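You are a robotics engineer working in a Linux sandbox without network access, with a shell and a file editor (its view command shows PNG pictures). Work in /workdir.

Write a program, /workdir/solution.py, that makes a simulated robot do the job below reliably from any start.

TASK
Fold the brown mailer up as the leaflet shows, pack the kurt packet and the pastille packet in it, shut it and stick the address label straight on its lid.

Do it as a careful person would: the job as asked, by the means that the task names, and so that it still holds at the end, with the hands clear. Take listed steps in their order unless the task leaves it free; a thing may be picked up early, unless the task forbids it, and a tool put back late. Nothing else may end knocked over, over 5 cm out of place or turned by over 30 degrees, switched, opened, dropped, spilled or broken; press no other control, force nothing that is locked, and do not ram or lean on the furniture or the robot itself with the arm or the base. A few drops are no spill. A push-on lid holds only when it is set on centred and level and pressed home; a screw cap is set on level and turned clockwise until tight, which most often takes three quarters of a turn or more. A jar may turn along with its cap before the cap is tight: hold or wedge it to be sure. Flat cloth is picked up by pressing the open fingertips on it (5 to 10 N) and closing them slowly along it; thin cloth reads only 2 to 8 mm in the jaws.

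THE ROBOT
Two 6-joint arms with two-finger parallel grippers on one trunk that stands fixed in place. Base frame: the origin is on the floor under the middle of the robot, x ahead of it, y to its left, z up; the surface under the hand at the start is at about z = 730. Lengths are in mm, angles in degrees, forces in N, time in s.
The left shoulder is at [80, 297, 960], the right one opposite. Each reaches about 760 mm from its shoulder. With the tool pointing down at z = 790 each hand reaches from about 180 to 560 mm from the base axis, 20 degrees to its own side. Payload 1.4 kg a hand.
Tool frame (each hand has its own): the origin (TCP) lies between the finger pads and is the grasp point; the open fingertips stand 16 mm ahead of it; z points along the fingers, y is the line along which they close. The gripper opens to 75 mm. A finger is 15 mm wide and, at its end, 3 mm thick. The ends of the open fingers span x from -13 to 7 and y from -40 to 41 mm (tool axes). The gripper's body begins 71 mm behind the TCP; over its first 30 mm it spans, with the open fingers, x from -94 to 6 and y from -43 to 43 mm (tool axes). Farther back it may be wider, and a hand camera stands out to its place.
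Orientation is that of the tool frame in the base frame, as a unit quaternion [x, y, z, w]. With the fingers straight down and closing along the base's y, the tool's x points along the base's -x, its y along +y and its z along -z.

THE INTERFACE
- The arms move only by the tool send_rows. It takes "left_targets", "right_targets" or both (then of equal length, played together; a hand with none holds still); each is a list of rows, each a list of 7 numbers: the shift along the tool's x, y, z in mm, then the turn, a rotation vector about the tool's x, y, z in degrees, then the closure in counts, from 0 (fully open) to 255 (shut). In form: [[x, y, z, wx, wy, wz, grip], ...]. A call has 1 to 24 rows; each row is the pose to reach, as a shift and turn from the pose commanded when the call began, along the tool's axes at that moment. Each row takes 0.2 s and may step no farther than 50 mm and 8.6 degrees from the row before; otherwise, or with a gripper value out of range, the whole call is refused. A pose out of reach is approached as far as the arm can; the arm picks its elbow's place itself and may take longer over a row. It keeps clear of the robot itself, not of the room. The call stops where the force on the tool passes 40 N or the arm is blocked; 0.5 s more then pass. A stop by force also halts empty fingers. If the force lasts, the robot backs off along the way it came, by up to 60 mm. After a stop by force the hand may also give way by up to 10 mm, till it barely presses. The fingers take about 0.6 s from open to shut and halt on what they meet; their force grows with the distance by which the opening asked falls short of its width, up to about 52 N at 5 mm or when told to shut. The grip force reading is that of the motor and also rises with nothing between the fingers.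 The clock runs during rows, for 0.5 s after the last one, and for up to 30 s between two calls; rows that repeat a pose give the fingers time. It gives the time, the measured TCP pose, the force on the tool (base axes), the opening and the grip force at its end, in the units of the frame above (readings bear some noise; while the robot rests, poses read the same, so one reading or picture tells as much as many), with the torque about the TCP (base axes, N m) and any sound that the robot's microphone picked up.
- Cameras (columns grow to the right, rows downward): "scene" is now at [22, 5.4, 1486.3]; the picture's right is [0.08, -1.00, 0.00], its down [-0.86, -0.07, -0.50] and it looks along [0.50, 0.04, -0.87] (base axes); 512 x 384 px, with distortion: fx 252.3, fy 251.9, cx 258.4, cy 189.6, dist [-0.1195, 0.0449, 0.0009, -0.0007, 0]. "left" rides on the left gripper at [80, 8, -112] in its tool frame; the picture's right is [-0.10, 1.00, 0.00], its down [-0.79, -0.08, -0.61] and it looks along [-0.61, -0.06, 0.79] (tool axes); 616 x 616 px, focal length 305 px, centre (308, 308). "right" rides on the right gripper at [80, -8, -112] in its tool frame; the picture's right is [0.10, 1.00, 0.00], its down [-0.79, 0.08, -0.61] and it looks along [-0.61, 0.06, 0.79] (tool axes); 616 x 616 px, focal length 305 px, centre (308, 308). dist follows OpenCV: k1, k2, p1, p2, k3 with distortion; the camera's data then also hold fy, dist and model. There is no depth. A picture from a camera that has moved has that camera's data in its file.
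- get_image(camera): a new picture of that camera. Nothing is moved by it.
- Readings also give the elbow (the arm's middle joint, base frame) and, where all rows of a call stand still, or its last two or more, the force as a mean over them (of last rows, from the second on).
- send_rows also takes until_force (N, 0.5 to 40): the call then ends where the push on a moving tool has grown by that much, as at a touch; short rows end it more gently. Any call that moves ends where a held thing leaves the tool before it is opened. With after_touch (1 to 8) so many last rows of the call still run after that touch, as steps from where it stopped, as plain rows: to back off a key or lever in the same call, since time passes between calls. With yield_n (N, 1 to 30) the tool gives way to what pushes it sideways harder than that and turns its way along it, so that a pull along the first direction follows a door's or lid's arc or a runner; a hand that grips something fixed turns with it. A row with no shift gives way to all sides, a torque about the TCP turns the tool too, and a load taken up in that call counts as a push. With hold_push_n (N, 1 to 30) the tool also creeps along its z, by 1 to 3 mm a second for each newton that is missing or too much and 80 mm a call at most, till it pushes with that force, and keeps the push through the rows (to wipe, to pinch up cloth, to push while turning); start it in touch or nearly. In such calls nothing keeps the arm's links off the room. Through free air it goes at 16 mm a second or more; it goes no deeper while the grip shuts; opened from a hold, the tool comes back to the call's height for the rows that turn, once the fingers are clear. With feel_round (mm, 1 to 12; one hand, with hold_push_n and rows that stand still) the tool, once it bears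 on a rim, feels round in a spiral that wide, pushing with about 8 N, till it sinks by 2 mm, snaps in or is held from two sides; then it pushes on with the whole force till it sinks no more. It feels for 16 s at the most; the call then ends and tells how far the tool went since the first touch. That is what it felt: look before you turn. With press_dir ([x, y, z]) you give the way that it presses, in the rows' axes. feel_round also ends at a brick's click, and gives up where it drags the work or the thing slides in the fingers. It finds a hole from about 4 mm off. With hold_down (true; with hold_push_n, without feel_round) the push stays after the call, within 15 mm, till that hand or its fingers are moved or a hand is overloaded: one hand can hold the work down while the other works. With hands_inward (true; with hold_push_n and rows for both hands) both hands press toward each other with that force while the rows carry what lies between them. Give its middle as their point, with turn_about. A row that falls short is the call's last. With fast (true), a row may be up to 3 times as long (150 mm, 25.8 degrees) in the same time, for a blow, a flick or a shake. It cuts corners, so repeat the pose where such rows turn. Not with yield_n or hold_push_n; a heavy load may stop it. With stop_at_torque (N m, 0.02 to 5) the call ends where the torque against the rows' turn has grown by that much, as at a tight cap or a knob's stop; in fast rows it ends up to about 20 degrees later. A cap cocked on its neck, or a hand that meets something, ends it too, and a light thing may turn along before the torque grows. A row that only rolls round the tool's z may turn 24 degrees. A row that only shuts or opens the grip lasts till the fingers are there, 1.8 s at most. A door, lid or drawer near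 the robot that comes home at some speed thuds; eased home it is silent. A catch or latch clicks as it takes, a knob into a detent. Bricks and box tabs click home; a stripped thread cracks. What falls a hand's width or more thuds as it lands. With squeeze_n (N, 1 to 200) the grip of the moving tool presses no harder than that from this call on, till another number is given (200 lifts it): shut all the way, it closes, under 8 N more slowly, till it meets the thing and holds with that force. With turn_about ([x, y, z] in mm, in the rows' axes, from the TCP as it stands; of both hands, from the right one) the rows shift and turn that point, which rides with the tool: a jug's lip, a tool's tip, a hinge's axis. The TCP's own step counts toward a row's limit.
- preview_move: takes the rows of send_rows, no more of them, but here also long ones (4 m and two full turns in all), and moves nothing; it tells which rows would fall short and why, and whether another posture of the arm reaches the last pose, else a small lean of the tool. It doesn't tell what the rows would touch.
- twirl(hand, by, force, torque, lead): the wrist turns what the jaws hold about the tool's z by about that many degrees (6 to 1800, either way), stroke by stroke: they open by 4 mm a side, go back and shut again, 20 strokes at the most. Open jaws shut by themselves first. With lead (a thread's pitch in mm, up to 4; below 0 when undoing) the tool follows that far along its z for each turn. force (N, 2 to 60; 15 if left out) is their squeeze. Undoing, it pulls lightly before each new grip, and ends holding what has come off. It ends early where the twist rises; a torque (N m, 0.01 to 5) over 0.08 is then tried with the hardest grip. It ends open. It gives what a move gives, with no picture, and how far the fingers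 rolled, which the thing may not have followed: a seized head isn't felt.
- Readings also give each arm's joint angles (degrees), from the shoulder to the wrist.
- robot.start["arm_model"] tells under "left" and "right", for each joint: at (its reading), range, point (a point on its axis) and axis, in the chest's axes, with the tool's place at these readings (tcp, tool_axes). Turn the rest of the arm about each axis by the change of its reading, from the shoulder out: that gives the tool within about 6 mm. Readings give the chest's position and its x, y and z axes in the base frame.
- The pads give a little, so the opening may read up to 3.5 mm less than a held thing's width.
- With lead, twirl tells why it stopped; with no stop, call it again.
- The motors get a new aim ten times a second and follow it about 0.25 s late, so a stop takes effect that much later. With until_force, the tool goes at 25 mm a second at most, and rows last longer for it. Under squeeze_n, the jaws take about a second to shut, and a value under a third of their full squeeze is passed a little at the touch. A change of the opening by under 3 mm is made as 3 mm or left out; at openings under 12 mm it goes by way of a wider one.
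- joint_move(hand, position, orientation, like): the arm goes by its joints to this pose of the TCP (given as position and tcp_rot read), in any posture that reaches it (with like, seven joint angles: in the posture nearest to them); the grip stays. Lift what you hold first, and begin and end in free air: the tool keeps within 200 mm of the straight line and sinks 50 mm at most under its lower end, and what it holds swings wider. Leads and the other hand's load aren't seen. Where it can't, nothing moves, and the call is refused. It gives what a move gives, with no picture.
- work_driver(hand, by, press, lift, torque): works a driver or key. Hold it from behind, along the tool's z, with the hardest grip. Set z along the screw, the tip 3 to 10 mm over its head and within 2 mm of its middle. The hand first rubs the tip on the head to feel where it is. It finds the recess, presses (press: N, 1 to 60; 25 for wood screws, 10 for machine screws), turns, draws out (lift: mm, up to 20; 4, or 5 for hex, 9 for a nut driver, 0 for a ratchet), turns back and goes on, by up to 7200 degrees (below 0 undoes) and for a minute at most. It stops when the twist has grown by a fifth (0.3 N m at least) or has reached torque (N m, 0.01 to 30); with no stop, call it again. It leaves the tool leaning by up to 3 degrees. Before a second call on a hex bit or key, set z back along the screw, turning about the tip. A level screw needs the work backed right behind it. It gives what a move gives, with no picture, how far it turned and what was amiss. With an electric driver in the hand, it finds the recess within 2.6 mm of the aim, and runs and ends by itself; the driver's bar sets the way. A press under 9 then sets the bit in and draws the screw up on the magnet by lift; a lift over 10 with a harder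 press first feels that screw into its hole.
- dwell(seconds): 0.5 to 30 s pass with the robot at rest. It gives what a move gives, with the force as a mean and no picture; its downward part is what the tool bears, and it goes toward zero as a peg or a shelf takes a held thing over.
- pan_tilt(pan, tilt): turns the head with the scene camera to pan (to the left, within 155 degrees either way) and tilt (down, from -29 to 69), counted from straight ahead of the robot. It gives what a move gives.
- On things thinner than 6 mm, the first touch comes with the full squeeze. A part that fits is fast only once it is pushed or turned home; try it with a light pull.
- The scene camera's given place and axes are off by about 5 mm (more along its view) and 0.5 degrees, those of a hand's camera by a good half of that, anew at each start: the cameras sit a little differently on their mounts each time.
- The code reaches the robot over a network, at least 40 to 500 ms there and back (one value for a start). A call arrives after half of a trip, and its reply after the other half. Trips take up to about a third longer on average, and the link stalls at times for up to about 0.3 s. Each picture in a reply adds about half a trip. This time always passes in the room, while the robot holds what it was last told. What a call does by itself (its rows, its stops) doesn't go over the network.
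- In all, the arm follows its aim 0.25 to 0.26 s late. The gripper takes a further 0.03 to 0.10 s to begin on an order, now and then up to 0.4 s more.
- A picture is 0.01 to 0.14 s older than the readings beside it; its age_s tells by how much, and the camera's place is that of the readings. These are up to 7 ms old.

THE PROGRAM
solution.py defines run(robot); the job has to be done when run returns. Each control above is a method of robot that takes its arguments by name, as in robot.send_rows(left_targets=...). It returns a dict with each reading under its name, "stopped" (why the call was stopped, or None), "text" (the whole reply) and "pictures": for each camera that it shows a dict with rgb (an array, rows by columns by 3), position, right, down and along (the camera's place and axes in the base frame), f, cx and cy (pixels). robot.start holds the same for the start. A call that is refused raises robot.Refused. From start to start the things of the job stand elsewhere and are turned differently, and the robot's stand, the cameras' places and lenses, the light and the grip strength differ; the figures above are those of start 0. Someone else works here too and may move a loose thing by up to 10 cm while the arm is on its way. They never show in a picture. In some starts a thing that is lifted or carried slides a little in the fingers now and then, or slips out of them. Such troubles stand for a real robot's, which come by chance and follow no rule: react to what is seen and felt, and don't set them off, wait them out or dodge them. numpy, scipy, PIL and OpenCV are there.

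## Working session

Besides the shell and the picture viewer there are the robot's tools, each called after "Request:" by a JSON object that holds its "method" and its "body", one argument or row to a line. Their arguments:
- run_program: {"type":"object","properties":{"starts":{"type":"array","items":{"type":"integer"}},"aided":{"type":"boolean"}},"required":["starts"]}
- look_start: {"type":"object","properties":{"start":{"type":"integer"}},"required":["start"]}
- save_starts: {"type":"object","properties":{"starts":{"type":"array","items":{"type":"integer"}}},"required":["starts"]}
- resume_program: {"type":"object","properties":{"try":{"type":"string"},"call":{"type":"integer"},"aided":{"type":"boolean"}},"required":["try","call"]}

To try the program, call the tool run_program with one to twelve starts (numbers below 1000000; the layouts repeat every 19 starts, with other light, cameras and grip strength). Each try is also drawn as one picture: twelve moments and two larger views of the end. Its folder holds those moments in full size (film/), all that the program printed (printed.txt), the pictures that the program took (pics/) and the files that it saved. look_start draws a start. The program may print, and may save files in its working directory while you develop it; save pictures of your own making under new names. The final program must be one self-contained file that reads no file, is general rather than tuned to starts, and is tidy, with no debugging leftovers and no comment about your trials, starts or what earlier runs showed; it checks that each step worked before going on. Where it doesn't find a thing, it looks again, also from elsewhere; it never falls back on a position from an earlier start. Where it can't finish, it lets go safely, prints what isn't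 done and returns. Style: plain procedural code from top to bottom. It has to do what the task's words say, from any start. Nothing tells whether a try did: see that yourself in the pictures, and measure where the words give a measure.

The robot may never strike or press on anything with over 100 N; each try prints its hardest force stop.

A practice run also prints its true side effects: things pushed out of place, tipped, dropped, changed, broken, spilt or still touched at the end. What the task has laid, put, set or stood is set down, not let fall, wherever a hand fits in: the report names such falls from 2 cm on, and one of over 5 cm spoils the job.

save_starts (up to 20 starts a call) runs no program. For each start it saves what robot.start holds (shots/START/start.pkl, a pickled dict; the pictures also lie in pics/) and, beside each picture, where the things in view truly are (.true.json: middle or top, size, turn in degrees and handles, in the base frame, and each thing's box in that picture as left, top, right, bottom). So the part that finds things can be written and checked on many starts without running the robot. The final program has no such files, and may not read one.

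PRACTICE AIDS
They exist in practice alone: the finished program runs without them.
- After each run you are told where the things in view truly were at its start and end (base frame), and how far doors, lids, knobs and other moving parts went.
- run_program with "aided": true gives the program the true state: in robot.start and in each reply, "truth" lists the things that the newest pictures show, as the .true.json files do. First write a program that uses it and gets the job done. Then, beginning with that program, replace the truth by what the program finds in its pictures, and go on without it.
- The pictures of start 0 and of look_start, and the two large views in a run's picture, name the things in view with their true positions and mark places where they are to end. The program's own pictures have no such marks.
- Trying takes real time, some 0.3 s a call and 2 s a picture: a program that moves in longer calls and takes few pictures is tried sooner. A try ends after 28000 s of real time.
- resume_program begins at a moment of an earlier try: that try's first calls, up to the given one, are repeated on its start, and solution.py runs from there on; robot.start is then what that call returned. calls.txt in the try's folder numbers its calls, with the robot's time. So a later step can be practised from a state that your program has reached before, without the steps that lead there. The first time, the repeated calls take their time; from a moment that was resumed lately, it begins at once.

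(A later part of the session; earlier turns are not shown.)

Request:
{"method": "run_program", "body": {
  "starts": [400,401,402,403,404,405,406,407,408,409,410,411],
  "aided": false
}}

```text
start 400: the program ran to its end; ended at 659 s after 380 calls; force stops 1, the hardest at 40 N; side effects: none; picture: runs/078_start400/film.png
truly, at the start (base frame, mm): brown mailer middle [367.0, 29.0, 731.0], turned -131.0 degrees; kurt packet middle [306.0, 308.0, 740.0], turned -124.0 degrees; brown mailer inside top [370.0, 26.0, 733.0], turned -131.0 degrees; pastille packet middle [486.0, 340.0, 739.0], turned -49.0 degrees; address label middle [361.0, -331.0, 805.0], turned -74.0 degrees; brown mailer right outer wall middle [282.0, -69.0, 731.0], turned to 0.0 degrees (shut 90.0, open 0.0); brown mailer right wall top middle [259.0, -96.0, 731.0], turned to 0.0 degrees (shut 90.0, open 0.0); brown mailer right front ear middle [215.0, -3.0, 731.0], turned to -0.0 degrees (shut 90.0, open 0.0); brown mailer right inner wall middle [237.0, -122.0, 731.0], turned to 0.0 degrees (shut 90.0, open 0.0); brown mailer right back ear middle [358.0, -126.0, 731.0], turned to 0.0 degrees (shut 90.0, open 0.0); brown mailer front wall middle [296.0, 91.0, 731.0], turned to 0.0 degrees (shut 90.0, open 0.0); brown mailer back wall middle [440.0, -34.0, 731.0], turned to -0.0 degrees (shut 90.0, open 0.0); brown mailer left front ear middle [377.0, 184.0, 731.0], turned to -0.0 degrees (shut 90.0, open 0.0); brown mailer right lid wing middle [439.0, -180.0, 731.0], turned to 0.0 degrees (shut 90.0, open 0.0); brown mailer lid middle [510.0, -96.0, 731.0], turned to -0.0 degrees (shut 90.0, open 0.0); brown mailer left outer wall middle [453.0, 127.0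, 731.0], turned to 0.0 degrees (shut 90.0, open 0.0)
truly, at the end (base frame, mm): address label middle [467.0, 38.0, 794.0], turned -89.0 degrees; label feeder middle [393.0, -323.0, 767.0], turned -74.0 degrees
truly, parts that move: brown mailer right outer wall turns from 90 (shut) to 0 (open) degrees: 0 at the start, -0.2 to 90.4 on the way, 89.6 at the end; brown mailer right wall top turns from 90 (shut) to 0 (open) degrees: 0 at the start, 0 to 99.5 on the way, 93.2 at the end; brown mailer right front ear turns from 90 (shut) to 0 (open) degrees: -0 at the start, -1.2 to 90 on the way, 89.6 at the end; brown mailer right inner wall turns from 90 (shut) to 0 (open) degrees: 0 at the start, 0 to 109.2 on the way, 86.1 at the end; brown mailer right back ear turns from 90 (shut) to 0 (open) degrees: 0 at the start, 0 to 91.9 on the way, 89.6 at the end; brown mailer front wall turns from 90 (shut) to 0 (open) degrees: 0 at the start, 0 to 94.3 on the way, 89.3 at the end; brown mailer back wall turns from 90 (shut) to 0 (open) degrees: -0 at the start, -0.1 to 91.2 on the way, 91 at the end; brown mailer left front ear turns from 90 (shut) to 0 (open) degrees: -0 at the start, -1.2 to 90 on the way, 89.6 at the end
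125 s, done: laying the blank ready
178 s, done: raising the front wall
206 s, done: raising the back wall
224 s, done: turning the mailer
277 s, done: folding the right ears and side
292 s, done: sliding the mailer over
335 s, done: folding the left ears and side
390 s, done: locking the left side
439 s, done: locking the right side
487 s, done: packing
514 s, done: folding the wings
584 s, done: folding the tuck and shutting the lid
656 s, done: sticking the label on
659 s, done: the last check
The mailer is folded, packed, shut and labelled.

start 401: the program ran to its end; ended at 689 s after 394 calls; force stops 2, the hardest at 44 N; side effects: none; picture: runs/078_start401/film.png
truly, at the start (base frame, mm): brown mailer middle [423.0, -63.0, 731.0], turned -121.0 degrees; kurt packet middle [258.0, 208.0, 740.0], turned -116.0 degrees; brown mailer inside top [427.0, -65.0, 733.0], turned -121.0 degrees; pastille packet middle [389.0, 219.0, 739.0], turned 174.0 degrees; address label middle [325.0, -392.0, 805.0], turned -61.0 degrees; brown mailer left front ear middle [407.0, 92.0, 731.0], turned to -0.0 degrees (shut 90.0, open 0.0); brown mailer front wall middle [342.0, -14.0, 731.0], turned to 0.0 degrees (shut 90.0, open 0.0); brown mailer right front ear middle [279.0, -120.0, 731.0], turned to -0.0 degrees (shut 90.0, open 0.0); brown mailer right outer wall middle [356.0, -174.0, 731.0], turned to 0.0 degrees (shut 90.0, open 0.0); brown mailer left outer wall middle [490.0, 48.0, 731.0], turned to 0.0 degrees (shut 90.0, open 0.0); brown mailer right wall top middle [338.0, -204.0, 731.0], turned to 0.0 degrees (shut 90.0, open 0.0); brown mailer left wall top middle [508.0, 78.0, 731.0], turned to 0.0 degrees (shut 90.0, open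 0.0); brown mailer right inner wall middle [320.0, -233.0, 731.0], turned to 0.0 degrees (shut 90.0, open 0.0); brown mailer left inner wall middle [526.0, 108.0, 731.0], turned to 0.0 degrees (shut 90.0, open 0.0); brown mailer right back ear middle [440.0, -217.0, 731.0], turned to 0.0 degrees (shut 90.0, open 0.0); brown mailer back wall middle [505.0, -112.0, 731.0], turned to -0.0 degrees (shut 90.0, open 0.0)
truly, at the end (base frame, mm): address label middle [468.0, 45.0, 794.0], turned -92.0 degrees; label feeder middle [354.0, -376.0, 767.0], turned -61.0 degrees
truly, parts that move: brown mailer left front ear turns from 90 (shut) to 0 (open) degrees: -0 at the start, -0.9 to 90 on the way, 89.6 at the end; brown mailer front wall turns from 90 (shut) to 0 (open) degrees: 0 at the start, 0 to 94.7 on the way, 89.4 at the end; brown mailer right front ear turns from 90 (shut) to 0 (open) degrees: -0 at the start, -0.9 to 90 on the way, 89.6 at the end; brown mailer right outer wall turns from 90 (shut) to 0 (open) degrees: 0 at the start, -0.1 to 90.4 on the way, 89.6 at the end; brown mailer left outer wall turns from 90 (shut) to 0 (open) degrees: 0 at the start, -0.1 to 90.4 on the way, 89.6 at the end; brown mailer right wall top turns from 90 (shut) to 0 (open) degrees: 0 at the start, 0 to 99.6 on the way, 92.7 at the end; brown mailer left wall top turns from 90 (shut) to 0 (open) degrees: 0 at the start, 0 to 99.5 on the way, 91.4 at the end; brown mailer right inner wall turns from 90 (shut) to 0 (open) degrees: 0 at the start, -0.1 to 109.3 on the way, 86.8 at the end
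159 s, done: laying the blank ready
212 s, done: raising the front wall
241 s, done: raising the back wall
259 s, done: turning the mailer
303 s, done: folding the right ears and side
317 s, done: sliding the mailer over
361 s, done: folding the left ears and side
420 s, done: locking the left side
466 s, done: locking the right side
517 s, done: packing
544 s, done: folding the wings
614 s, done: folding the tuck and shutting the lid
686 s, done: sticking the label on
689 s, done: the last check
The mailer is folded, packed, shut and labelled.

start 402: the program ran to its end; ended at 590 s after 303 calls; force stops 0; side effects: none; picture: runs/078_start402/film.png
truly, at the start (base frame, mm): brown mailer middle [503.0, -78.0, 731.0], turned 48.0 degrees; kurt packet middle [394.0, 370.0, 740.0], turned 1.0 degrees; brown mailer inside top [500.0, -76.0, 733.0], turned 48.0 degrees; pastille packet middle [515.0, 479.0, 739.0], turned -69.0 degrees; address label middle [405.0, -359.0, 805.0], turned -104.0 degrees; brown mailer tuck flap middle [297.0, 111.0, 731.0], turned to -0.0 degrees (shut 90.0, open 0.0); brown mailer lid middle [364.0, 50.0, 731.0], turned to -0.0 degrees (shut 90.0, open 0.0); brown mailer right lid wing middle [437.0, 132.0, 731.0], turned to 0.0 degrees (shut 90.0, open 0.0); brown mailer left lid wing middle [288.0, -31.0, 731.0], turned to 0.0 degrees (shut 90.0, open 0.0); brown mailer left back ear middle [350.0, -106.0, 731.0], turned to 0.0 degrees (shut 90.0, open 0.0); brown mailer back wall middle [433.0, -14.0, 731.0], turned to -0.0 degrees (shut 90.0, open 0.0); brown mailer left inner wall middle [369.0, -225.0, 731.0], turned to 0.0 degrees (shut 90.0, open 0.0); brown mailer left wall top middle [392.0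, -200.0, 731.0], turned to 0.0 degrees (shut 90.0, open 0.0); brown mailer left outer wall middle [416.0, -174.0, 731.0], turned to 0.0 degrees (shut 90.0, open 0.0); brown mailer right back ear middle [517.0, 77.0, 731.0], turned to 0.0 degrees (shut 90.0, open 0.0); brown mailer left front ear middle [489.0, -233.0, 731.0], turned to -0.0 degrees (shut 90.0, open 0.0)
truly, at the end (base frame, mm): brown mailer middle [464.0, -44.0, 731.0], turned -98.0 degrees; kurt packet middle [388.0, 416.0, 740.0], turned -6.0 degrees; brown mailer inside top [468.0, -45.0, 733.0], turned -98.0 degrees; address label middle [405.0, -359.0, 805.0], turned -104.0 degrees; brown mailer right front ear middle [400.0, -142.0, 770.0], turned to 67.4 degrees (shut 90.0, open 0.0); brown mailer left front ear middle [429.0, 59.0, 770.0], turned to 84.8 degrees (shut 90.0, open 0.0); brown mailer left inner wall middle [484.0, 105.0, 776.0], turned to 10.7 degrees (shut 90.0, open 0.0); brown mailer right inner wall middle [439.0, -235.0, 768.0], turned to 0.7 degrees (shut 90.0, open 0.0); brown mailer right wall top middle [443.0, -203.0, 755.0], turned to 0.5 degrees (shut 90.0, open 0.0); brown mailer right outer wall middle [447.0, -171.0, 743.0], turned to 20.7 degrees (shut 90.0, open 0.0); brown mailer left wall top middle [486.0, 115.0, 744.0], turned to 88.7 degrees (shut 90.0, open 0.0); brown mailer left outer wall middle [482.0, 84.0, 736.0], turned to 7.8 degrees (shut 90.0, open 0.0); brown mailer right back ear middle [516.0, -150.0, 773.0], turned to 83.3 degrees (shut 90.0, open 0.0); brown mailer left back ear middle [542.0, 43.0, 773.0], turned to 85.6 degrees (shut 90.0, open 0.0); brown mailer front wall middle [389.0, -34.0, 760.0], turned to 67.4 degrees (shut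 90.0, open 0.0); brown mailer right lid wing middle [599.0, -174.0, 824.0], turned to 0.3 degrees (shut 90.0, open 0.0)
truly, parts that move: brown mailer tuck flap turns from 90 (shut) to 0 (open) degrees: -0 at the start, -0.8 to 6.5 on the way, -0.7 at the end; brown mailer lid turns from 90 (shut) to 0 (open) degrees: -0 at the start, -0 to 24.9 on the way, 2.2 at the end; brown mailer right lid wing turns from 90 (shut) to 0 (open) degrees: 0 at the start, 0 to 0.4 on the way, 0.3 at the end; brown mailer left lid wing turns from 90 (shut) to 0 (open) degrees: 0 at the start, -1.6 to 1.5 on the way, -1.1 at the end; brown mailer left back ear turns from 90 (shut) to 0 (open) degrees: 0 at the start, 0 to 114.4 on the way, 85.6 at the end; brown mailer back wall turns from 90 (shut) to 0 (open) degrees: -0 at the start, -0 to 92.1 on the way, 91.7 at the end; brown mailer left inner wall turns from 90 (shut) to 0 (open) degrees: 0 at the start, 0 to 14.8 on the way, 10.7 at the end; brown mailer left wall top turns from 90 (shut) to 0 (open) degrees: 0 at the start, -0.1 to 154.1 on the way, 88.7 at the end
105 s, done: laying the blank ready
158 s, done: raising the front wall
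188 s, done: raising the back wall
206 s, done: turning the mailer
250 s, done: folding the right ears and side
265 s, done: sliding the mailer over
309 s, done: folding the left ears and side
Gave up: a side wall would not lock. Not done: locking the left side, locking the right side, packing, folding the wings, folding the tuck and shutting the lid, sticking the label on, the last check.

start 403: the program ran to its end; ended at 311 s after 183 calls; force stops 3, the hardest at 40 N; side effects: none; picture: runs/078_start403/film.png
truly, at the start (base frame, mm): brown mailer middle [339.0, 92.0, 731.0], turned -81.0 degrees; kurt packet middle [417.0, 338.0, 740.0], turned -174.0 degrees; brown mailer inside top [343.0, 93.0, 733.0], turned -81.0 degrees; pastille packet middle [569.0, 345.0, 739.0], turned -27.0 degrees; address label middle [384.0, -403.0, 805.0], turned -77.0 degrees; brown mailer right front ear middle [265.0, -44.0, 731.0], turned to -0.0 degrees (shut 90.0, open 0.0); brown mailer right outer wall middle [359.0, -36.0, 731.0], turned to 0.0 degrees (shut 90.0, open 0.0); brown mailer right wall top middle [365.0, -70.0, 731.0], turned to 0.0 degrees (shut 90.0, open 0.0); brown mailer right inner wall middle [370.0, -104.0, 731.0], turned to 0.0 degrees (shut 90.0, open 0.0); brown mailer front wall middle [245.0, 78.0, 731.0], turned to 0.0 degrees (shut 90.0, open 0.0); brown mailer right back ear middle [451.0, -15.0, 731.0], turned to 0.0 degrees (shut 90.0, open 0.0); brown mailer back wall middle [433.0, 107.0, 731.0], turned to -0.0 degrees (shut 90.0, open 0.0); brown mailer left front ear middle [227.0, 200.0, 731.0], turned to -0.0 degrees (shut 90.0, open 0.0); brown mailer left inner wall middle [308.0, 289.0,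 731.0], turned to 0.0 degrees (shut 90.0, open 0.0); brown mailer left outer wall middle [319.0, 221.0, 731.0], turned to 0.0 degrees (shut 90.0, open 0.0); brown mailer right lid wing middle [545.0, 13.0, 731.0], turned to 0.0 degrees (shut 90.0, open 0.0)
truly, at the end (base frame, mm): brown mailer middle [428.0, 66.0, 732.0], turned -85.0 degrees; kurt packet middle [424.0, 425.0, 740.0], turned -163.0 degrees; brown mailer inside top [432.0, 66.0, 733.0], turned -85.0 degrees; pastille packet middle [552.0, 375.0, 739.0], turned -49.0 degrees; address label middle [384.0, -403.0, 805.0], turned -77.0 degrees; brown mailer left inner wall middle [410.0, 264.0, 732.0], turned to -0.0 degrees (shut 90.0, open 0.0); brown mailer right inner wall middle [446.0, -133.0, 732.0], turned to 0.1 degrees (shut 90.0, open 0.0); brown mailer left wall top middle [413.0, 230.0, 732.0], turned to -0.1 degrees (shut 90.0, open 0.0); brown mailer right front ear middle [377.0, -37.0, 773.0], turned to 85.6 degrees (shut 90.0, open 0.0); brown mailer right wall top middle [443.0, -99.0, 732.0], turned to 0.1 degrees (shut 90.0, open 0.0); brown mailer left front ear middle [334.0, 181.0, 755.0], turned to -1.0 degrees (shut 90.0, open 0.0); brown mailer left outer wall middle [416.0, 195.0, 732.0], turned to 0.2 degrees (shut 90.0, open 0.0); brown mailer right outer wall middle [440.0, -64.0, 732.0], turned to 0.0 degrees (shut 90.0, open 0.0); brown mailer left back ear middle [506.0, 197.0, 748.0], turned to 0.4 degrees (shut 90.0, open 0.0); brown mailer right back ear middle [528.0, -49.0, 748.0], turned to 0.5 degrees (shut 90.0, open 0.0); label feeder middle [416.0, -395.0, 767.0], turned -77.0 degrees
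truly, parts that move: brown mailer right front ear turns from 90 (shut) to 0 (open) degrees: -0 at the start, -1.1 to 87 on the way, 85.6 at the end; brown mailer right outer wall turns from 90 (shut) to 0 (open) degrees: 0 at the start, -0.1 to 0.7 on the way, 0 at the end; brown mailer right wall top turns from 90 (shut) to 0 (open) degrees: 0 at the start, 0 to 0.4 on the way, 0.1 at the end; brown mailer right inner wall turns from 90 (shut) to 0 (open) degrees: 0 at the start, 0 to 0.1 on the way, 0.1 at the end; brown mailer front wall turns from 90 (shut) to 0 (open) degrees: 0 at the start, 0 to 93.2 on the way, 52.5 at the end; brown mailer right back ear turns from 90 (shut) to 0 (open) degrees: 0 at the start, -0.4 to 6 on the way, 0.5 at the end; brown mailer back wall turns from 90 (shut) to 0 (open) degrees: -0 at the start, -0 to 52.4 on the way, 32.7 at the end; brown mailer left front ear turns from 90 (shut) to 0 (open) degrees: -0 at the start, -1.1 to 0.4 on the way, -1 at the end
130 s, done: laying the blank ready
184 s, done: raising the front wall
213 s, done: raising the back wall
232 s, done: turning the mailer
Gave up: an ear stays out. Not done: folding the right ears and side, sliding the mailer over, folding the left ears and side, locking the left side, locking the right side, packing, folding the wings, folding the tuck and shutting the lid, sticking the label on, the last check.

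start 404: the program ran to its end; ended at 803 s after 403 calls; force stops 1, the hardest at 40 N; side effects: none; picture: runs/078_start404/film.png
truly, at the start (base frame, mm): brown mailer middle [429.0, 91.0, 731.0], turned -55.0 degrees; kurt packet middle [376.0, 366.0, 740.0], turned 24.0 degrees; brown mailer inside top [432.0, 94.0, 733.0], turned -55.0 degrees; pastille packet middle [571.0, 498.0, 739.0], turned 169.0 degrees; address label middle [495.0, -280.0, 805.0], turned -128.0 degrees; brown mailer front wall middle [351.0, 36.0, 731.0], turned to 0.0 degrees (shut 90.0, open 0.0); brown mailer left inner wall middle [314.0, 254.0, 731.0], turned to 0.0 degrees (shut 90.0, open 0.0); brown mailer left wall top middle [334.0, 226.0, 731.0], turned to 0.0 degrees (shut 90.0, open 0.0); brown mailer right front ear middle [423.0, -64.0, 731.0], turned to -0.0 degrees (shut 90.0, open 0.0); brown mailer left outer wall middle [354.0, 198.0, 731.0], turned to 0.0 degrees (shut 90.0, open 0.0); brown mailer left front ear middle [280.0, 138.0, 731.0], turned to -0.0 degrees (shut 90.0, open 0.0); brown mailer left back ear middle [435.0, 247.0, 731.0], turned to 0.0 degrees (shut 90.0, open 0.0); brown mailer right outer wall middle [503.0, -15.0, 731.0], turned to 0.0 degrees (shut 90.0, open 0.0); brown mailer right wall top middle [524.0, -44.0, 731.0], turned to 0.0 degrees (shut 90.0, open 0.0); brown mailer left lid wing middle [521.0, 291.0, 731.0], turned to 0.0 degrees (shut 90.0, open 0.0); brown mailer back wall middle [507.0, 146.0, 731.0], turned to -0.0 degrees (shut 90.0, open 0.0)
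truly, at the end (base frame, mm): address label middle [463.0, 38.0, 794.0], turned -92.0 degrees
truly, parts that move: brown mailer front wall turns from 90 (shut) to 0 (open) degrees: 0 at the start, 0 to 94 on the way, 89.3 at the end; brown mailer left inner wall turns from 90 (shut) to 0 (open) degrees: 0 at the start, -1.9 to 106.4 on the way, 87.3 at the end; brown mailer left wall top turns from 90 (shut) to 0 (open) degrees: 0 at the start, -0.1 to 93.8 on the way, 92.1 at the end; brown mailer right front ear turns from 90 (shut) to 0 (open) degrees: -0 at the start, -1.3 to 98.5 on the way, 89.6 at the end; brown mailer left outer wall turns from 90 (shut) to 0 (open) degrees: 0 at the start, -0.3 to 90.3 on the way, 89.6 at the end; brown mailer left front ear turns from 90 (shut) to 0 (open) degrees: -0 at the start, -1.3 to 89.8 on the way, 89.6 at the end; brown mailer left back ear turns from 90 (shut) to 0 (open) degrees: 0 at the start, 0 to 89.8 on the way, 89.6 at the end; brown mailer right outer wall turns from 90 (shut) to 0 (open) degrees: 0 at the start, -0.1 to 90.4 on the way, 89.6 at the end
120 s, done: laying the blank ready
178 s, done: raising the front wall
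211 s, done: raising the back wall
232 s, done: turning the mailer
295 s, done: folding the right ears and side
311 s, done: sliding the mailer over
372 s, done: folding the left ears and side
494 s, done: locking the left side
550 s, done: locking the right side
608 s, done: packing
639 s, done: folding the wings
719 s, done: folding the tuck and shutting the lid
800 s, done: sticking the label on
803 s, done: the last check
The mailer is folded, packed, shut and labelled.

start 405: the program ran to its end; ended at 931 s after 439 calls; force stops 1, the hardest at 40 N; side effects: none; picture: runs/078_start405/film.png
truly, at the start (base frame, mm): brown mailer middle [487.0, -114.0, 731.0], turned -131.0 degrees; kurt packet middle [380.0, 340.0, 740.0], turned 95.0 degrees; brown mailer inside top [490.0, -116.0, 733.0], turned -131.0 degrees; pastille packet middle [507.0, 196.0, 739.0], turned 40.0 degrees; address label middle [553.0, -481.0, 805.0], turned -81.0 degrees; brown mailer right wall top middle [380.0, -238.0, 731.0], turned to 0.0 degrees (shut 90.0, open 0.0); brown mailer right inner wall middle [357.0, -264.0, 731.0], turned to 0.0 degrees (shut 90.0, open 0.0); brown mailer right outer wall middle [402.0, -212.0, 731.0], turned to 0.0 degrees (shut 90.0, open 0.0); brown mailer right front ear middle [335.0, -146.0, 731.0], turned to -0.0 degrees (shut 90.0, open 0.0); brown mailer right back ear middle [478.0, -269.0, 731.0], turned to 0.0 degrees (shut 90.0, open 0.0); brown mailer front wall middle [415.0, -51.0, 731.0], turned to 0.0 degrees (shut 90.0, open 0.0); brown mailer back wall middle [560.0, -176.0, 731.0], turned to -0.0 degrees (shut 90.0, open 0.0); brown mailer right lid wing middle [559.0, -322.0, 731.0], turned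 to 0.0 degrees (shut 90.0, open 0.0); brown mailer lid middle [631.0, -238.0, 731.0], turned to -0.0 degrees (shut 90.0, open 0.0); label feeder middle [585.0, -476.0, 767.0], turned -81.0 degrees; brown mailer left front ear middle [497.0, 41.0, 731.0], turned to -0.0 degrees (shut 90.0, open 0.0)
truly, at the end (base frame, mm): address label middle [462.0, 41.0, 794.0], turned -90.0 degrees
truly, parts that move: brown mailer right wall top turns from 90 (shut) to 0 (open) degrees: 0 at the start, 0 to 99.7 on the way, 93.1 at the end; brown mailer right inner wall turns from 90 (shut) to 0 (open) degrees: 0 at the start, 0 to 108.4 on the way, 86.3 at the end; brown mailer right outer wall turns from 90 (shut) to 0 (open) degrees: 0 at the start, -0.3 to 90.4 on the way, 89.6 at the end; brown mailer right front ear turns from 90 (shut) to 0 (open) degrees: -0 at the start, -1.2 to 98.2 on the way, 89.6 at the end; brown mailer right back ear turns from 90 (shut) to 0 (open) degrees: 0 at the start, 0 to 120.1 on the way, 89.6 at the end; brown mailer front wall turns from 90 (shut) to 0 (open) degrees: 0 at the start, 0 to 94.5 on the way, 89.3 at the end; brown mailer back wall turns from 90 (shut) to 0 (open) degrees: -0 at the start, -0 to 91.6 on the way, 91 at the end; brown mailer right lid wing turns from 90 (shut) to 0 (open) degrees: 0 at the start, -1.4 to 93.9 on the way, 89 at the end
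156 s, done: laying the blank ready
215 s, done: raising the front wall
248 s, done: raising the back wall
269 s, done: turning the mailer
319 s, done: folding the right ears and side
336 s, done: sliding the mailer over
386 s, done: folding the left ears and side
611 s, done: locking the left side
669 s, done: locking the right side
726 s, done: packing
758 s, done: folding the wings
842 s, done: folding the tuck and shutting the lid
927 s, done: sticking the label on
930 s, done: the last check
The mailer is folded, packed, shut and labelled.

start 406: the program ran to its end; ended at 679 s after 374 calls; force stops 0; side effects: none; picture: runs/078_start406/film.png
truly, at the start (base frame, mm): brown mailer middle [516.0, -15.0, 731.0], turned 89.0 degrees; kurt packet middle [331.0, 389.0, 740.0], turned 134.0 degrees; brown mailer inside top [512.0, -15.0, 733.0], turned 89.0 degrees; pastille packet middle [338.0, 219.0, 739.0], turned -111.0 degrees; address label middle [314.0, -317.0, 805.0], turned -108.0 degrees; brown mailer left lid wing middle [323.0, -121.0, 731.0], turned to 0.0 degrees (shut 90.0, open 0.0); brown mailer left back ear middle [419.0, -137.0, 731.0], turned to 0.0 degrees (shut 90.0, open 0.0); brown mailer right lid wing middle [328.0, 100.0, 731.0], turned to 0.0 degrees (shut 90.0, open 0.0); brown mailer lid middle [326.0, -11.0, 731.0], turned to -0.0 degrees (shut 90.0, open 0.0); brown mailer right back ear middle [425.0, 111.0, 731.0], turned to 0.0 degrees (shut 90.0, open 0.0); brown mailer tuck flap middle [236.0, -9.0, 731.0], turned to -0.0 degrees (shut 90.0, open 0.0); brown mailer back wall middle [420.0, -13.0, 731.0], turned to -0.0 degrees (shut 90.0, open 0.0); label feeder middle [346.0, -328.0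, 767.0], turned -108.0 degrees; brown mailer right inner wall middle [520.0, 184.0, 731.0], turned to 0.0 degrees (shut 90.0, open 0.0); brown mailer right wall top middle [520.0, 150.0, 731.0], turned to 0.0 degrees (shut 90.0, open 0.0); brown mailer left outer wall middle [513.0, -145.0, 731.0], turned to 0.0 degrees (shut 90.0, open 0.0)
truly, at the end (base frame, mm): address label middle [465.0, 47.0, 794.0], turned -89.0 degrees; label feeder middle [346.0, -328.0, 767.0], turned -108.0 degrees
truly, parts that move: brown mailer left lid wing turns from 90 (shut) to 0 (open) degrees: 0 at the start, -0.1 to 94.2 on the way, 89 at the end; brown mailer left back ear turns from 90 (shut) to 0 (open) degrees: 0 at the start, 0 to 90 on the way, 89.6 at the end; brown mailer right lid wing turns from 90 (shut) to 0 (open) degrees: 0 at the start, -1.5 to 95.5 on the way, 89 at the end; brown mailer lid turns from 90 (shut) to 0 (open) degrees: -0 at the start, -1.3 to 91.1 on the way, 91.1 at the end; brown mailer right back ear turns from 90 (shut) to 0 (open) degrees: 0 at the start, 0 to 90.9 on the way, 89.6 at the end; brown mailer tuck flap turns from 90 (shut) to 0 (open) degrees: -0 at the start, -1.9 to 118.7 on the way, 88.5 at the end; brown mailer back wall turns from 90 (shut) to 0 (open) degrees: -0 at the start, -0 to 91.2 on the way, 91 at the end; brown mailer right inner wall turns from 90 (shut) to 0 (open) degrees: 0 at the start, -0.1 to 105.8 on the way, 86 at the end
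119 s, done: laying the blank ready
174 s, done: raising the front wall
203 s, done: raising the back wall
222 s, done: turning the mailer
268 s, done: folding the right ears and side
282 s, done: sliding the mailer over
327 s, done: folding the left ears and side
384 s, done: locking the left side
434 s, done: locking the right side
485 s, done: packing
514 s, done: folding the wings
602 s, done: folding the tuck and shutting the lid
675 s, done: sticking the label on
678 s, done: the last check
The mailer is folded, packed, shut and labelled.

start 407: the program ran to its end; ended at 813 s after 397 calls; force stops 2, the hardest at 40 N; side effects: none; picture: runs/078_start407/film.png
truly, at the start (base frame, mm): brown mailer middle [452.0, -290.0, 731.0], turned 11.0 degrees; kurt packet middle [418.0, 138.0, 740.0], turned 93.0 degrees; brown mailer inside top [451.0, -286.0, 733.0], turned 11.0 degrees; pastille packet middle [546.0, 114.0, 739.0], turned 90.0 degrees; address label middle [448.0, -530.0, 805.0], turned -114.0 degrees; brown mailer left outer wall middle [324.0, -314.0, 731.0], turned to 0.0 degrees (shut 90.0, open 0.0); brown mailer left wall top middle [290.0, -320.0, 731.0], turned to 0.0 degrees (shut 90.0, open 0.0); brown mailer left front ear middle [348.0, -405.0, 731.0], turned to -0.0 degrees (shut 90.0, open 0.0); brown mailer left inner wall middle [256.0, -327.0, 731.0], turned to 0.0 degrees (shut 90.0, open 0.0); brown mailer left back ear middle [313.0, -220.0, 731.0], turned to 0.0 degrees (shut 90.0, open 0.0); brown mailer tuck flap middle [400.0, -15.0, 731.0], turned to -0.0 degrees (shut 90.0, open 0.0); brown mailer front wall middle [470.0, -384.0, 731.0], turned to 0.0 degrees (shut 90.0, open 0.0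); brown mailer left lid wing middle [308.0, -123.0, 731.0], turned to 0.0 degrees (shut 90.0, open 0.0); brown mailer back wall middle [434.0, -196.0, 731.0], turned to -0.0 degrees (shut 90.0, open 0.0); brown mailer lid middle [417.0, -104.0, 731.0], turned to -0.0 degrees (shut 90.0, open 0.0); label feeder middle [478.0, -544.0, 767.0], turned -114.0 degrees
truly, at the end (base frame, mm): address label middle [460.0, 38.0, 794.0], turned -91.0 degrees; label feeder middle [478.0, -544.0, 767.0], turned -114.0 degrees
truly, parts that move: brown mailer left outer wall turns from 90 (shut) to 0 (open) degrees: 0 at the start, -0.1 to 90.4 on the way, 89.6 at the end; brown mailer left wall top turns from 90 (shut) to 0 (open) degrees: 0 at the start, 0 to 99.5 on the way, 91.2 at the end; brown mailer left front ear turns from 90 (shut) to 0 (open) degrees: -0 at the start, -1.2 to 90 on the way, 89.6 at the end; brown mailer left inner wall turns from 90 (shut) to 0 (open) degrees: 0 at the start, 0 to 109 on the way, 88.2 at the end; brown mailer left back ear turns from 90 (shut) to 0 (open) degrees: 0 at the start, 0 to 90 on the way, 89.6 at the end; brown mailer tuck flap turns from 90 (shut) to 0 (open) degrees: -0 at the start, -1.6 to 101.3 on the way, 88.5 at the end; brown mailer front wall turns from 90 (shut) to 0 (open) degrees: 0 at the start, 0 to 95.5 on the way, 89.3 at the end; brown mailer left lid wing turns from 90 (shut) to 0 (open) degrees: 0 at the start, -1.4 to 92 on the way, 89 at the end
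175 s, done: laying the blank ready
254 s, done: raising the front wall
287 s, done: raising the back wall
308 s, done: turning the mailer
358 s, done: folding the right ears and side
374 s, done: sliding the mailer over
437 s, done: folding the left ears and side
499 s, done: locking the left side
556 s, done: locking the right side
611 s, done: packing
643 s, done: folding the wings
725 s, done: folding the tuck and shutting the lid
809 s, done: sticking the label on
812 s, done: the last check
The mailer is folded, packed, shut and labelled.

start 408: the program ran to its end; ended at 794 s after 447 calls; force stops 2, the hardest at 40 N; side effects: none; picture: runs/078_start408/film.png
truly, at the start (base frame, mm): brown mailer middle [459.0, -32.0, 731.0], turned 139.0 degrees; kurt packet middle [446.0, 298.0, 740.0], turned -68.0 degrees; brown mailer inside top [456.0, -35.0, 733.0], turned 139.0 degrees; pastille packet middle [685.0, 240.0, 739.0], turned 7.0 degrees; address label middle [534.0, -424.0, 805.0], turned -60.0 degrees; brown mailer right front ear middle [428.0, 120.0, 731.0], turned to -0.0 degrees (shut 90.0, open 0.0); brown mailer right inner wall middle [309.0, 99.0, 731.0], turned to 0.0 degrees (shut 90.0, open 0.0); brown mailer right wall top middle [335.0, 76.0, 731.0], turned to 0.0 degrees (shut 90.0, open 0.0); brown mailer right outer wall middle [361.0, 53.0, 731.0], turned to 0.0 degrees (shut 90.0, open 0.0); brown mailer right back ear middle [304.0, -22.0, 731.0], turned to 0.0 degrees (shut 90.0, open 0.0); brown mailer front wall middle [521.0, 40.0, 731.0], turned to 0.0 degrees (shut 90.0, open 0.0); brown mailer lid middle [334.0, -175.0, 731.0], turned to -0.0 degrees (shut 90.0, open 0.0); brown mailer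 right lid wing middle [250.0, -103.0, 731.0], turned to 0.0 degrees (shut 90.0, open 0.0); brown mailer back wall middle [396.0, -104.0, 731.0], turned to -0.0 degrees (shut 90.0, open 0.0); brown mailer tuck flap middle [275.0, -243.0, 731.0], turned to -0.0 degrees (shut 90.0, open 0.0); brown mailer left lid wing middle [417.0, -249.0, 731.0], turned to 0.0 degrees (shut 90.0, open 0.0)
truly, at the end (base frame, mm): address label middle [463.0, 40.0, 794.0], turned -91.0 degrees
truly, parts that move: brown mailer right front ear turns from 90 (shut) to 0 (open) degrees: -0 at the start, -1 to 90 on the way, 89.6 at the end; brown mailer right inner wall turns from 90 (shut) to 0 (open) degrees: 0 at the start, -0.1 to 104.4 on the way, 86.4 at the end; brown mailer right wall top turns from 90 (shut) to 0 (open) degrees: 0 at the start, -0.1 to 99.6 on the way, 93 at the end; brown mailer right outer wall turns from 90 (shut) to 0 (open) degrees: 0 at the start, -0.4 to 90.4 on the way, 89.6 at the end; brown mailer right back ear turns from 90 (shut) to 0 (open) degrees: 0 at the start, 0 to 132.1 on the way, 89.6 at the end; brown mailer front wall turns from 90 (shut) to 0 (open) degrees: 0 at the start, 0 to 93.2 on the way, 89.3 at the end; brown mailer lid turns from 90 (shut) to 0 (open) degrees: -0 at the start, -0.3 to 91.2 on the way, 91.2 at the end; brown mailer right lid wing turns from 90 (shut) to 0 (open) degrees: 0 at the start, -1.4 to 94.7 on the way, 89 at the end
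121 s, done: laying the blank ready
174 s, done: raising the front wall
202 s, done: raising the back wall
220 s, done: turning the mailer
274 s, done: folding the right ears and side
288 s, done: sliding the mailer over
342 s, done: folding the left ears and side
513 s, done: locking the left side
561 s, done: locking the right side
621 s, done: packing
648 s, done: folding the wings
719 s, done: folding the tuck and shutting the lid
790 s, done: sticking the label on
793 s, done: the last check
The mailer is folded, packed, shut and labelled.

start 409: the program ran to its end; ended at 702 s after 392 calls; force stops 1, the hardest at 40 N; side effects: none; picture: runs/078_start409/film.png
truly, at the start (base frame, mm): brown mailer middle [356.0, 103.0, 731.0], turned -91.0 degrees; kurt packet middle [402.0, 444.0, 740.0], turned -34.0 degrees; brown mailer inside top [360.0, 103.0, 733.0], turned -91.0 degrees; pastille packet middle [514.0, 293.0, 739.0], turned 78.0 degrees; address label middle [439.0, -247.0, 805.0], turned -73.0 degrees; brown mailer right front ear middle [259.0, -19.0, 731.0], turned to -0.0 degrees (shut 90.0, open 0.0); brown mailer left front ear middle [264.0, 228.0, 731.0], turned to -0.0 degrees (shut 90.0, open 0.0); brown mailer right outer wall middle [353.0, -27.0, 731.0], turned to 0.0 degrees (shut 90.0, open 0.0); brown mailer right wall top middle [352.0, -62.0, 731.0], turned to 0.0 degrees (shut 90.0, open 0.0); brown mailer left wall top middle [359.0, 268.0, 731.0], turned to 0.0 degrees (shut 90.0, open 0.0); brown mailer right inner wall middle [351.0, -96.0, 731.0], turned to 0.0 degrees (shut 90.0, open 0.0); brown mailer left inner wall middle [360.0, 302.0, 731.0], turned to 0.0 degrees (shut 90.0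, open 0.0); brown mailer left outer wall middle [359.0, 233.0, 731.0], turned to 0.0 degrees (shut 90.0, open 0.0); brown mailer front wall middle [260.0, 105.0, 731.0], turned to 0.0 degrees (shut 90.0, open 0.0); brown mailer right back ear middle [447.0, -23.0, 731.0], turned to 0.0 degrees (shut 90.0, open 0.0); brown mailer left back ear middle [453.0, 224.0, 731.0], turned to 0.0 degrees (shut 90.0, open 0.0)
truly, at the end (base frame, mm): address label middle [469.0, 44.0, 794.0], turned -90.0 degrees
truly, parts that move: brown mailer right front ear turns from 90 (shut) to 0 (open) degrees: -0 at the start, -1.1 to 90 on the way, 89.6 at the end; brown mailer left front ear turns from 90 (shut) to 0 (open) degrees: -0 at the start, -1.1 to 90 on the way, 89.6 at the end; brown mailer right outer wall turns from 90 (shut) to 0 (open) degrees: 0 at the start, -0.2 to 90.4 on the way, 89.6 at the end; brown mailer right wall top turns from 90 (shut) to 0 (open) degrees: 0 at the start, -0.3 to 99.6 on the way, 92.5 at the end; brown mailer left wall top turns from 90 (shut) to 0 (open) degrees: 0 at the start, 0 to 94.7 on the way, 93 at the end; brown mailer right inner wall turns from 90 (shut) to 0 (open) degrees: 0 at the start, -0.1 to 108.3 on the way, 86.9 at the end; brown mailer left inner wall turns from 90 (shut) to 0 (open) degrees: 0 at the start, 0 to 102.2 on the way, 86.4 at the end; brown mailer left outer wall turns from 90 (shut) to 0 (open) degrees: 0 at the start, -0.1 to 90.4 on the way, 89.6 at the end
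132 s, done: laying the blank ready
185 s, done: raising the front wall
215 s, done: raising the back wall
233 s, done: turning the mailer
291 s, done: folding the right ears and side
306 s, done: sliding the mailer over
361 s, done: folding the left ears and side
416 s, done: locking the left side
475 s, done: locking the right side
524 s, done: packing
553 s, done: folding the wings
625 s, done: folding the tuck and shutting the lid
698 s, done: sticking the label on
701 s, done: the last check
The mailer is folded, packed, shut and labelled.

start 410: the program ran to its end; ended at 585 s after 307 calls; force stops 1, the hardest at 40 N; side effects: none; picture: runs/078_start410/film.png
truly, at the start (base frame, mm): brown mailer middle [418.0, -147.0, 731.0], turned -11.0 degrees; kurt packet middle [328.0, 293.0, 740.0], turned -153.0 degrees; brown mailer inside top [419.0, -143.0, 733.0], turned -11.0 degrees; pastille packet middle [469.0, 277.0, 739.0], turned 4.0 degrees; address label middle [314.0, -393.0, 805.0], turned -55.0 degrees; brown mailer front wall middle [401.0, -240.0, 731.0], turned to 0.0 degrees (shut 90.0, open 0.0); brown mailer left front ear middle [279.0, -216.0, 731.0], turned to -0.0 degrees (shut 90.0, open 0.0); brown mailer left outer wall middle [291.0, -122.0, 731.0], turned to 0.0 degrees (shut 90.0, open 0.0); brown mailer left lid wing middle [345.0, 61.0, 731.0], turned to 0.0 degrees (shut 90.0, open 0.0); brown mailer tuck flap middle [470.0, 128.0, 731.0], turned to -0.0 degrees (shut 90.0, open 0.0); brown mailer left wall top middle [256.0, -116.0, 731.0], turned to 0.0 degrees (shut 90.0, open 0.0); brown mailer lid middle [454.0, 40.0, 731.0], turned to -0.0 degrees (shut 90.0, open 0.0); label feeder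 middle [341.0, -375.0, 767.0], turned -55.0 degrees; brown mailer left inner wall middle [223.0, -110.0, 731.0], turned to 0.0 degrees (shut 90.0, open 0.0); brown mailer left back ear middle [314.0, -31.0, 731.0], turned to 0.0 degrees (shut 90.0, open 0.0); brown mailer back wall middle [436.0, -53.0, 731.0], turned to -0.0 degrees (shut 90.0, open 0.0)
truly, at the end (base frame, mm): brown mailer middle [460.0, -41.0, 731.0], turned -99.0 degrees; kurt packet middle [338.0, 415.0, 740.0], turned -124.0 degrees; brown mailer inside top [464.0, -42.0, 733.0], turned -99.0 degrees; pastille packet middle [527.0, 375.0, 739.0], turned 29.0 degrees; brown mailer left inner wall middle [479.0, 80.0, 813.0], turned to 54.8 degrees (shut 90.0, open 0.0); brown mailer right front ear middle [392.0, -140.0, 769.0], turned to 62.1 degrees (shut 90.0, open 0.0); brown mailer left wall top middle [482.0, 96.0, 784.0], turned to 17.0 degrees (shut 90.0, open 0.0); brown mailer left front ear middle [427.0, 63.0, 770.0], turned to 83.1 degrees (shut 90.0, open 0.0); brown mailer left outer wall middle [478.0, 75.0, 756.0], turned to 51.2 degrees (shut 90.0, open 0.0); brown mailer right wall top middle [435.0, -203.0, 746.0], turned to 0.7 degrees (shut 90.0, open 0.0); brown mailer right inner wall middle [429.0, -235.0, 755.0], turned to 0.5 degrees (shut 90.0, open 0.0); brown mailer right outer wall middle [440.0, -169.0, 739.0], turned to 12.8 degrees (shut 90.0, open 0.0); brown mailer right back ear middle [510.0, -147.0, 773.0], turned to 86.0 degrees (shut 90.0, open 0.0); brown mailer front wall middle [385.0, -30.0, 760.0], turned to 67.9 degrees (shut 90.0, open 0.0); brown mailer left back ear middle [540.0, 44.0, 773.0], turned to 85.8 degrees (shut 90.0, open 0.0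); brown mailer right lid wing middle [592.0, -174.0, 823.0], turned to 0.2 degrees (shut 90.0, open 0.0)
truly, parts that move: brown mailer front wall turns from 90 (shut) to 0 (open) degrees: 0 at the start, 0 to 93.9 on the way, 67.9 at the end; brown mailer left front ear turns from 90 (shut) to 0 (open) degrees: -0 at the start, -1.2 to 103.2 on the way, 83.1 at the end; brown mailer left outer wall turns from 90 (shut) to 0 (open) degrees: 0 at the start, -1.3 to 90.9 on the way, 51.2 at the end; brown mailer left lid wing turns from 90 (shut) to 0 (open) degrees: 0 at the start, -16.4 to 0.3 on the way, -7.9 at the end; brown mailer tuck flap turns from 90 (shut) to 0 (open) degrees: -0 at the start, -0.7 to 6.3 on the way, -0.7 at the end; brown mailer left wall top turns from 90 (shut) to 0 (open) degrees: 0 at the start, -0.1 to 26.1 on the way, 17 at the end; brown mailer lid turns from 90 (shut) to 0 (open) degrees: -0 at the start, -0 to 25.6 on the way, 3.3 at the end; brown mailer left inner wall turns from 90 (shut) to 0 (open) degrees: 0 at the start, 0 to 98.9 on the way, 54.8 at the end
109 s, done: laying the blank ready
163 s, done: raising the front wall
192 s, done: raising the back wall
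209 s, done: turning the mailer
264 s, done: folding the right ears and side
278 s, done: sliding the mailer over
322 s, done: folding the left ears and side
Gave up: a side wall would not lock. Not done: locking the left side, locking the right side, packing, folding the wings, folding the tuck and shutting the lid, sticking the label on, the last check.

start 411: the program ran to its end; ended at 718 s after 392 calls; force stops 3, the hardest at 46 N; side effects: none; picture: runs/078_start411/film.png
truly, at the start (base frame, mm): brown mailer middle [427.0, 150.0, 731.0], turned -168.0 degrees; kurt packet middle [365.0, 518.0, 740.0], turned 108.0 degrees; brown mailer inside top [428.0, 146.0, 733.0], turned -168.0 degrees; pastille packet middle [348.0, 385.0, 739.0], turned -83.0 degrees; address label middle [418.0, -325.0, 805.0], turned -64.0 degrees; brown mailer right back ear middle [326.0, 31.0, 731.0], turned to 0.0 degrees (shut 90.0, open 0.0); brown mailer right lid wing middle [360.0, -60.0, 731.0], turned to 0.0 degrees (shut 90.0, open 0.0); brown mailer right inner wall middle [233.0, 107.0, 731.0], turned to 0.0 degrees (shut 90.0, open 0.0); brown mailer right wall top middle [266.0, 115.0, 731.0], turned to 0.0 degrees (shut 90.0, open 0.0); brown mailer right outer wall middle [300.0, 122.0, 731.0], turned to 0.0 degrees (shut 90.0, open 0.0); brown mailer back wall middle [448.0, 56.0, 731.0], turned to -0.0 degrees (shut 90.0, open 0.0); brown mailer right front ear middle [286.0, 216.0, 731.0], turned to -0.0 degrees (shut 90.0, open 0.0); brown mailer lid middle [467.0, -36.0, 731.0], turned to -0.0 degrees (shut 90.0, open 0.0); brown mailer front wall middle [407.0, 243.0, 731.0], turned to 0.0 degrees (shut 90.0, open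 0.0); brown mailer tuck flap middle [487.0, -124.0, 731.0], turned to -0.0 degrees (shut 90.0, open 0.0); brown mailer left front ear middle [528.0, 268.0, 731.0], turned to -0.0 degrees (shut 90.0, open 0.0)
truly, at the end (base frame, mm): address label middle [463.0, 33.0, 794.0], turned -92.0 degrees; label feeder middle [448.0, -311.0, 767.0], turned -64.0 degrees
truly, parts that move: brown mailer right back ear turns from 90 (shut) to 0 (open) degrees: 0 at the start, 0 to 92 on the way, 89.6 at the end; brown mailer right lid wing turns from 90 (shut) to 0 (open) degrees: 0 at the start, -1 to 95.1 on the way, 89 at the end; brown mailer right inner wall turns from 90 (shut) to 0 (open) degrees: 0 at the start, -0.1 to 104.3 on the way, 86 at the end; brown mailer right wall top turns from 90 (shut) to 0 (open) degrees: 0 at the start, 0 to 99.5 on the way, 93.4 at the end; brown mailer right outer wall turns from 90 (shut) to 0 (open) degrees: 0 at the start, -0.2 to 90.4 on the way, 89.6 at the end; brown mailer back wall turns from 90 (shut) to 0 (open) degrees: -0 at the start, -0 to 92 on the way, 91 at the end; brown mailer right front ear turns from 90 (shut) to 0 (open) degrees: -0 at the start, -1.2 to 90 on the way, 89.6 at the end; brown mailer lid turns from 90 (shut) to 0 (open) degrees: -0 at the start, -1.8 to 91.1 on the way, 91.1 at the end
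132 s, done: laying the blank ready
187 s, done: raising the front wall
218 s, done: raising the back wall
237 s, done: turning the mailer
296 s, done: folding the right ears and side
312 s, done: sliding the mailer over
369 s, done: folding the left ears and side
431 s, done: locking the left side
481 s, done: locking the right side
533 s, done: packing
562 s, done: folding the wings
638 s, done: folding the tuck and shutting the lid
715 s, done: sticking the label on
718 s, done: the last check
The mailer is folded, packed, shut and labelled.
```

```bash
cd /workdir; ls runs/078_start402 runs/078_start402/film; grep -vE "send_rows$|get_image$" runs/078_start403/calls.txt | head -20; ls runs/078_start402/pics | wc -l; ls runs/078_start402/pics | tail -30 | tr '\n' ' '; diff v/src_076/d_calib.py v/src_077/d_calib.py; diff v/src_076/f_drag.py v/src_077/f_drag.py
```

```text
runs/078_start402:
calls.txt
film
film.png
pics
printed.txt
solution.py

runs/078_start402/film:
00_0s.png
01_42s.png
02_85s.png
03_121s.png
04_170s.png
05_219s.png
06_304s.png
07_370s.png
08_428s.png
09_492s.png
10_553s.png
11_590s.png
141 249.6 s joint_move
142 250.4 s joint_move
159 276.6 s joint_move
160 277.5 s joint_move
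168 288.2 s joint_move
169 289.1 s joint_move
208
273_scene.json 273_scene.png 274_left.json 274_left.png 275_right.json 275_right.png 289_scene.json 289_scene.png 290_left.json 290_left.png 291_right.json 291_right.png 307_scene.json 307_scene.png 308_left.json 308_left.png 309_right.json 309_right.png 316_scene.json 316_scene.png 317_left.json 317_left.png 318_right.json 318_right.png 332_scene.json 332_scene.png 333_left.json 333_left.png 334_right.json 334_right.png 135c135
< def working_poses(h):
---
> def working_poses(h, lift):
141,142c141,142
<     poses = [(at(x, y, z), slanted(own_side(h), outward, backward)) for x, y, z, outward, backward in poses[h]]
<     return [(p + next((z for z in range(0, 50, 5) if gap_to_things(balls(h, joints_for(h, p + z * UP, R), 75)) > 15), 50) * UP, R) for p, R in poses]
---
>     poses = [(at(x, y, z + lift), slanted(own_side(h), outward, backward)) for x, y, z, outward, backward in poses[h]]
>     return [(p + next((z for z in range(0, 70, 5) if gap_to_things(balls(h, joints_for(h, p + z * UP, R), 75)) > 16 + lift), 70) * UP, R) for p, R in poses]
148,149c148,149
<     S.box = find_mailer(views[0], flat_blank(400, 0, 0))
<     if not S.box:
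---
>     first = find_mailer(views[0], flat_blank(400, 0, 0))
>     if not first:
150a151
>     S.box = first
155,156c156,158
<     again = find_mailer(views[-1], S.box)
<     if not again or abs(wrap(place_of(again) - place_of(S.box))).max() > 2:
---
>     S.box = find_mailer(views[-1], first) or first
>     if S.box is first or abs(wrap(place_of(S.box) - place_of(first))).max() > 2:
>         say('  FAILED calibration',place_of(S.box),place_of(first))
174c176
< def calibrate_on_blank(poses):
---
> def calibrate_from_afar():
178c180
<         if calibration_round(poses):
---
>         if calibration_round(far_poses):
180a183,194
> 
> 
> def calibrate_from_near():
>     """Refines the calibration with the blank in its place, from higher up if a hand has brushed it."""
>     for lift in (10, 22, 36):
>         drag_blank(S.first_place)
>         try:
>             if calibration_round(lambda h: working_poses(h, lift)):
>                 return
>         except Stopped:
>             recover()
>             look(x=20, y=20, yaw=10)
77,78c77,78
< def recover():
<     """Lets go of the mailer and takes both hands up into free air, one after the other if they hinder each other."""
---
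> def recover(first=None):
>     """Lets go of the mailer and takes both hands up into free air; one goes first if it is named or if they hinder each other."""
86c86,88
<     if not go({h: away(h) for h in SIDE}, squeeze_n=200):
---
>     if first:
>         go({first: away(first)}, squeeze_n=200)
>     if not go({h: away(h) for h in SIDE if h != first}, squeeze_n=200):
306c308
<     calibrate_on_blank(far_poses)
---
>     calibrate_from_afar()
314,315c316
<     drag_blank(S.first_place)
<     calibrate_on_blank(working_poses);set_gauge()
---
>     calibrate_from_near();set_gauge()
```

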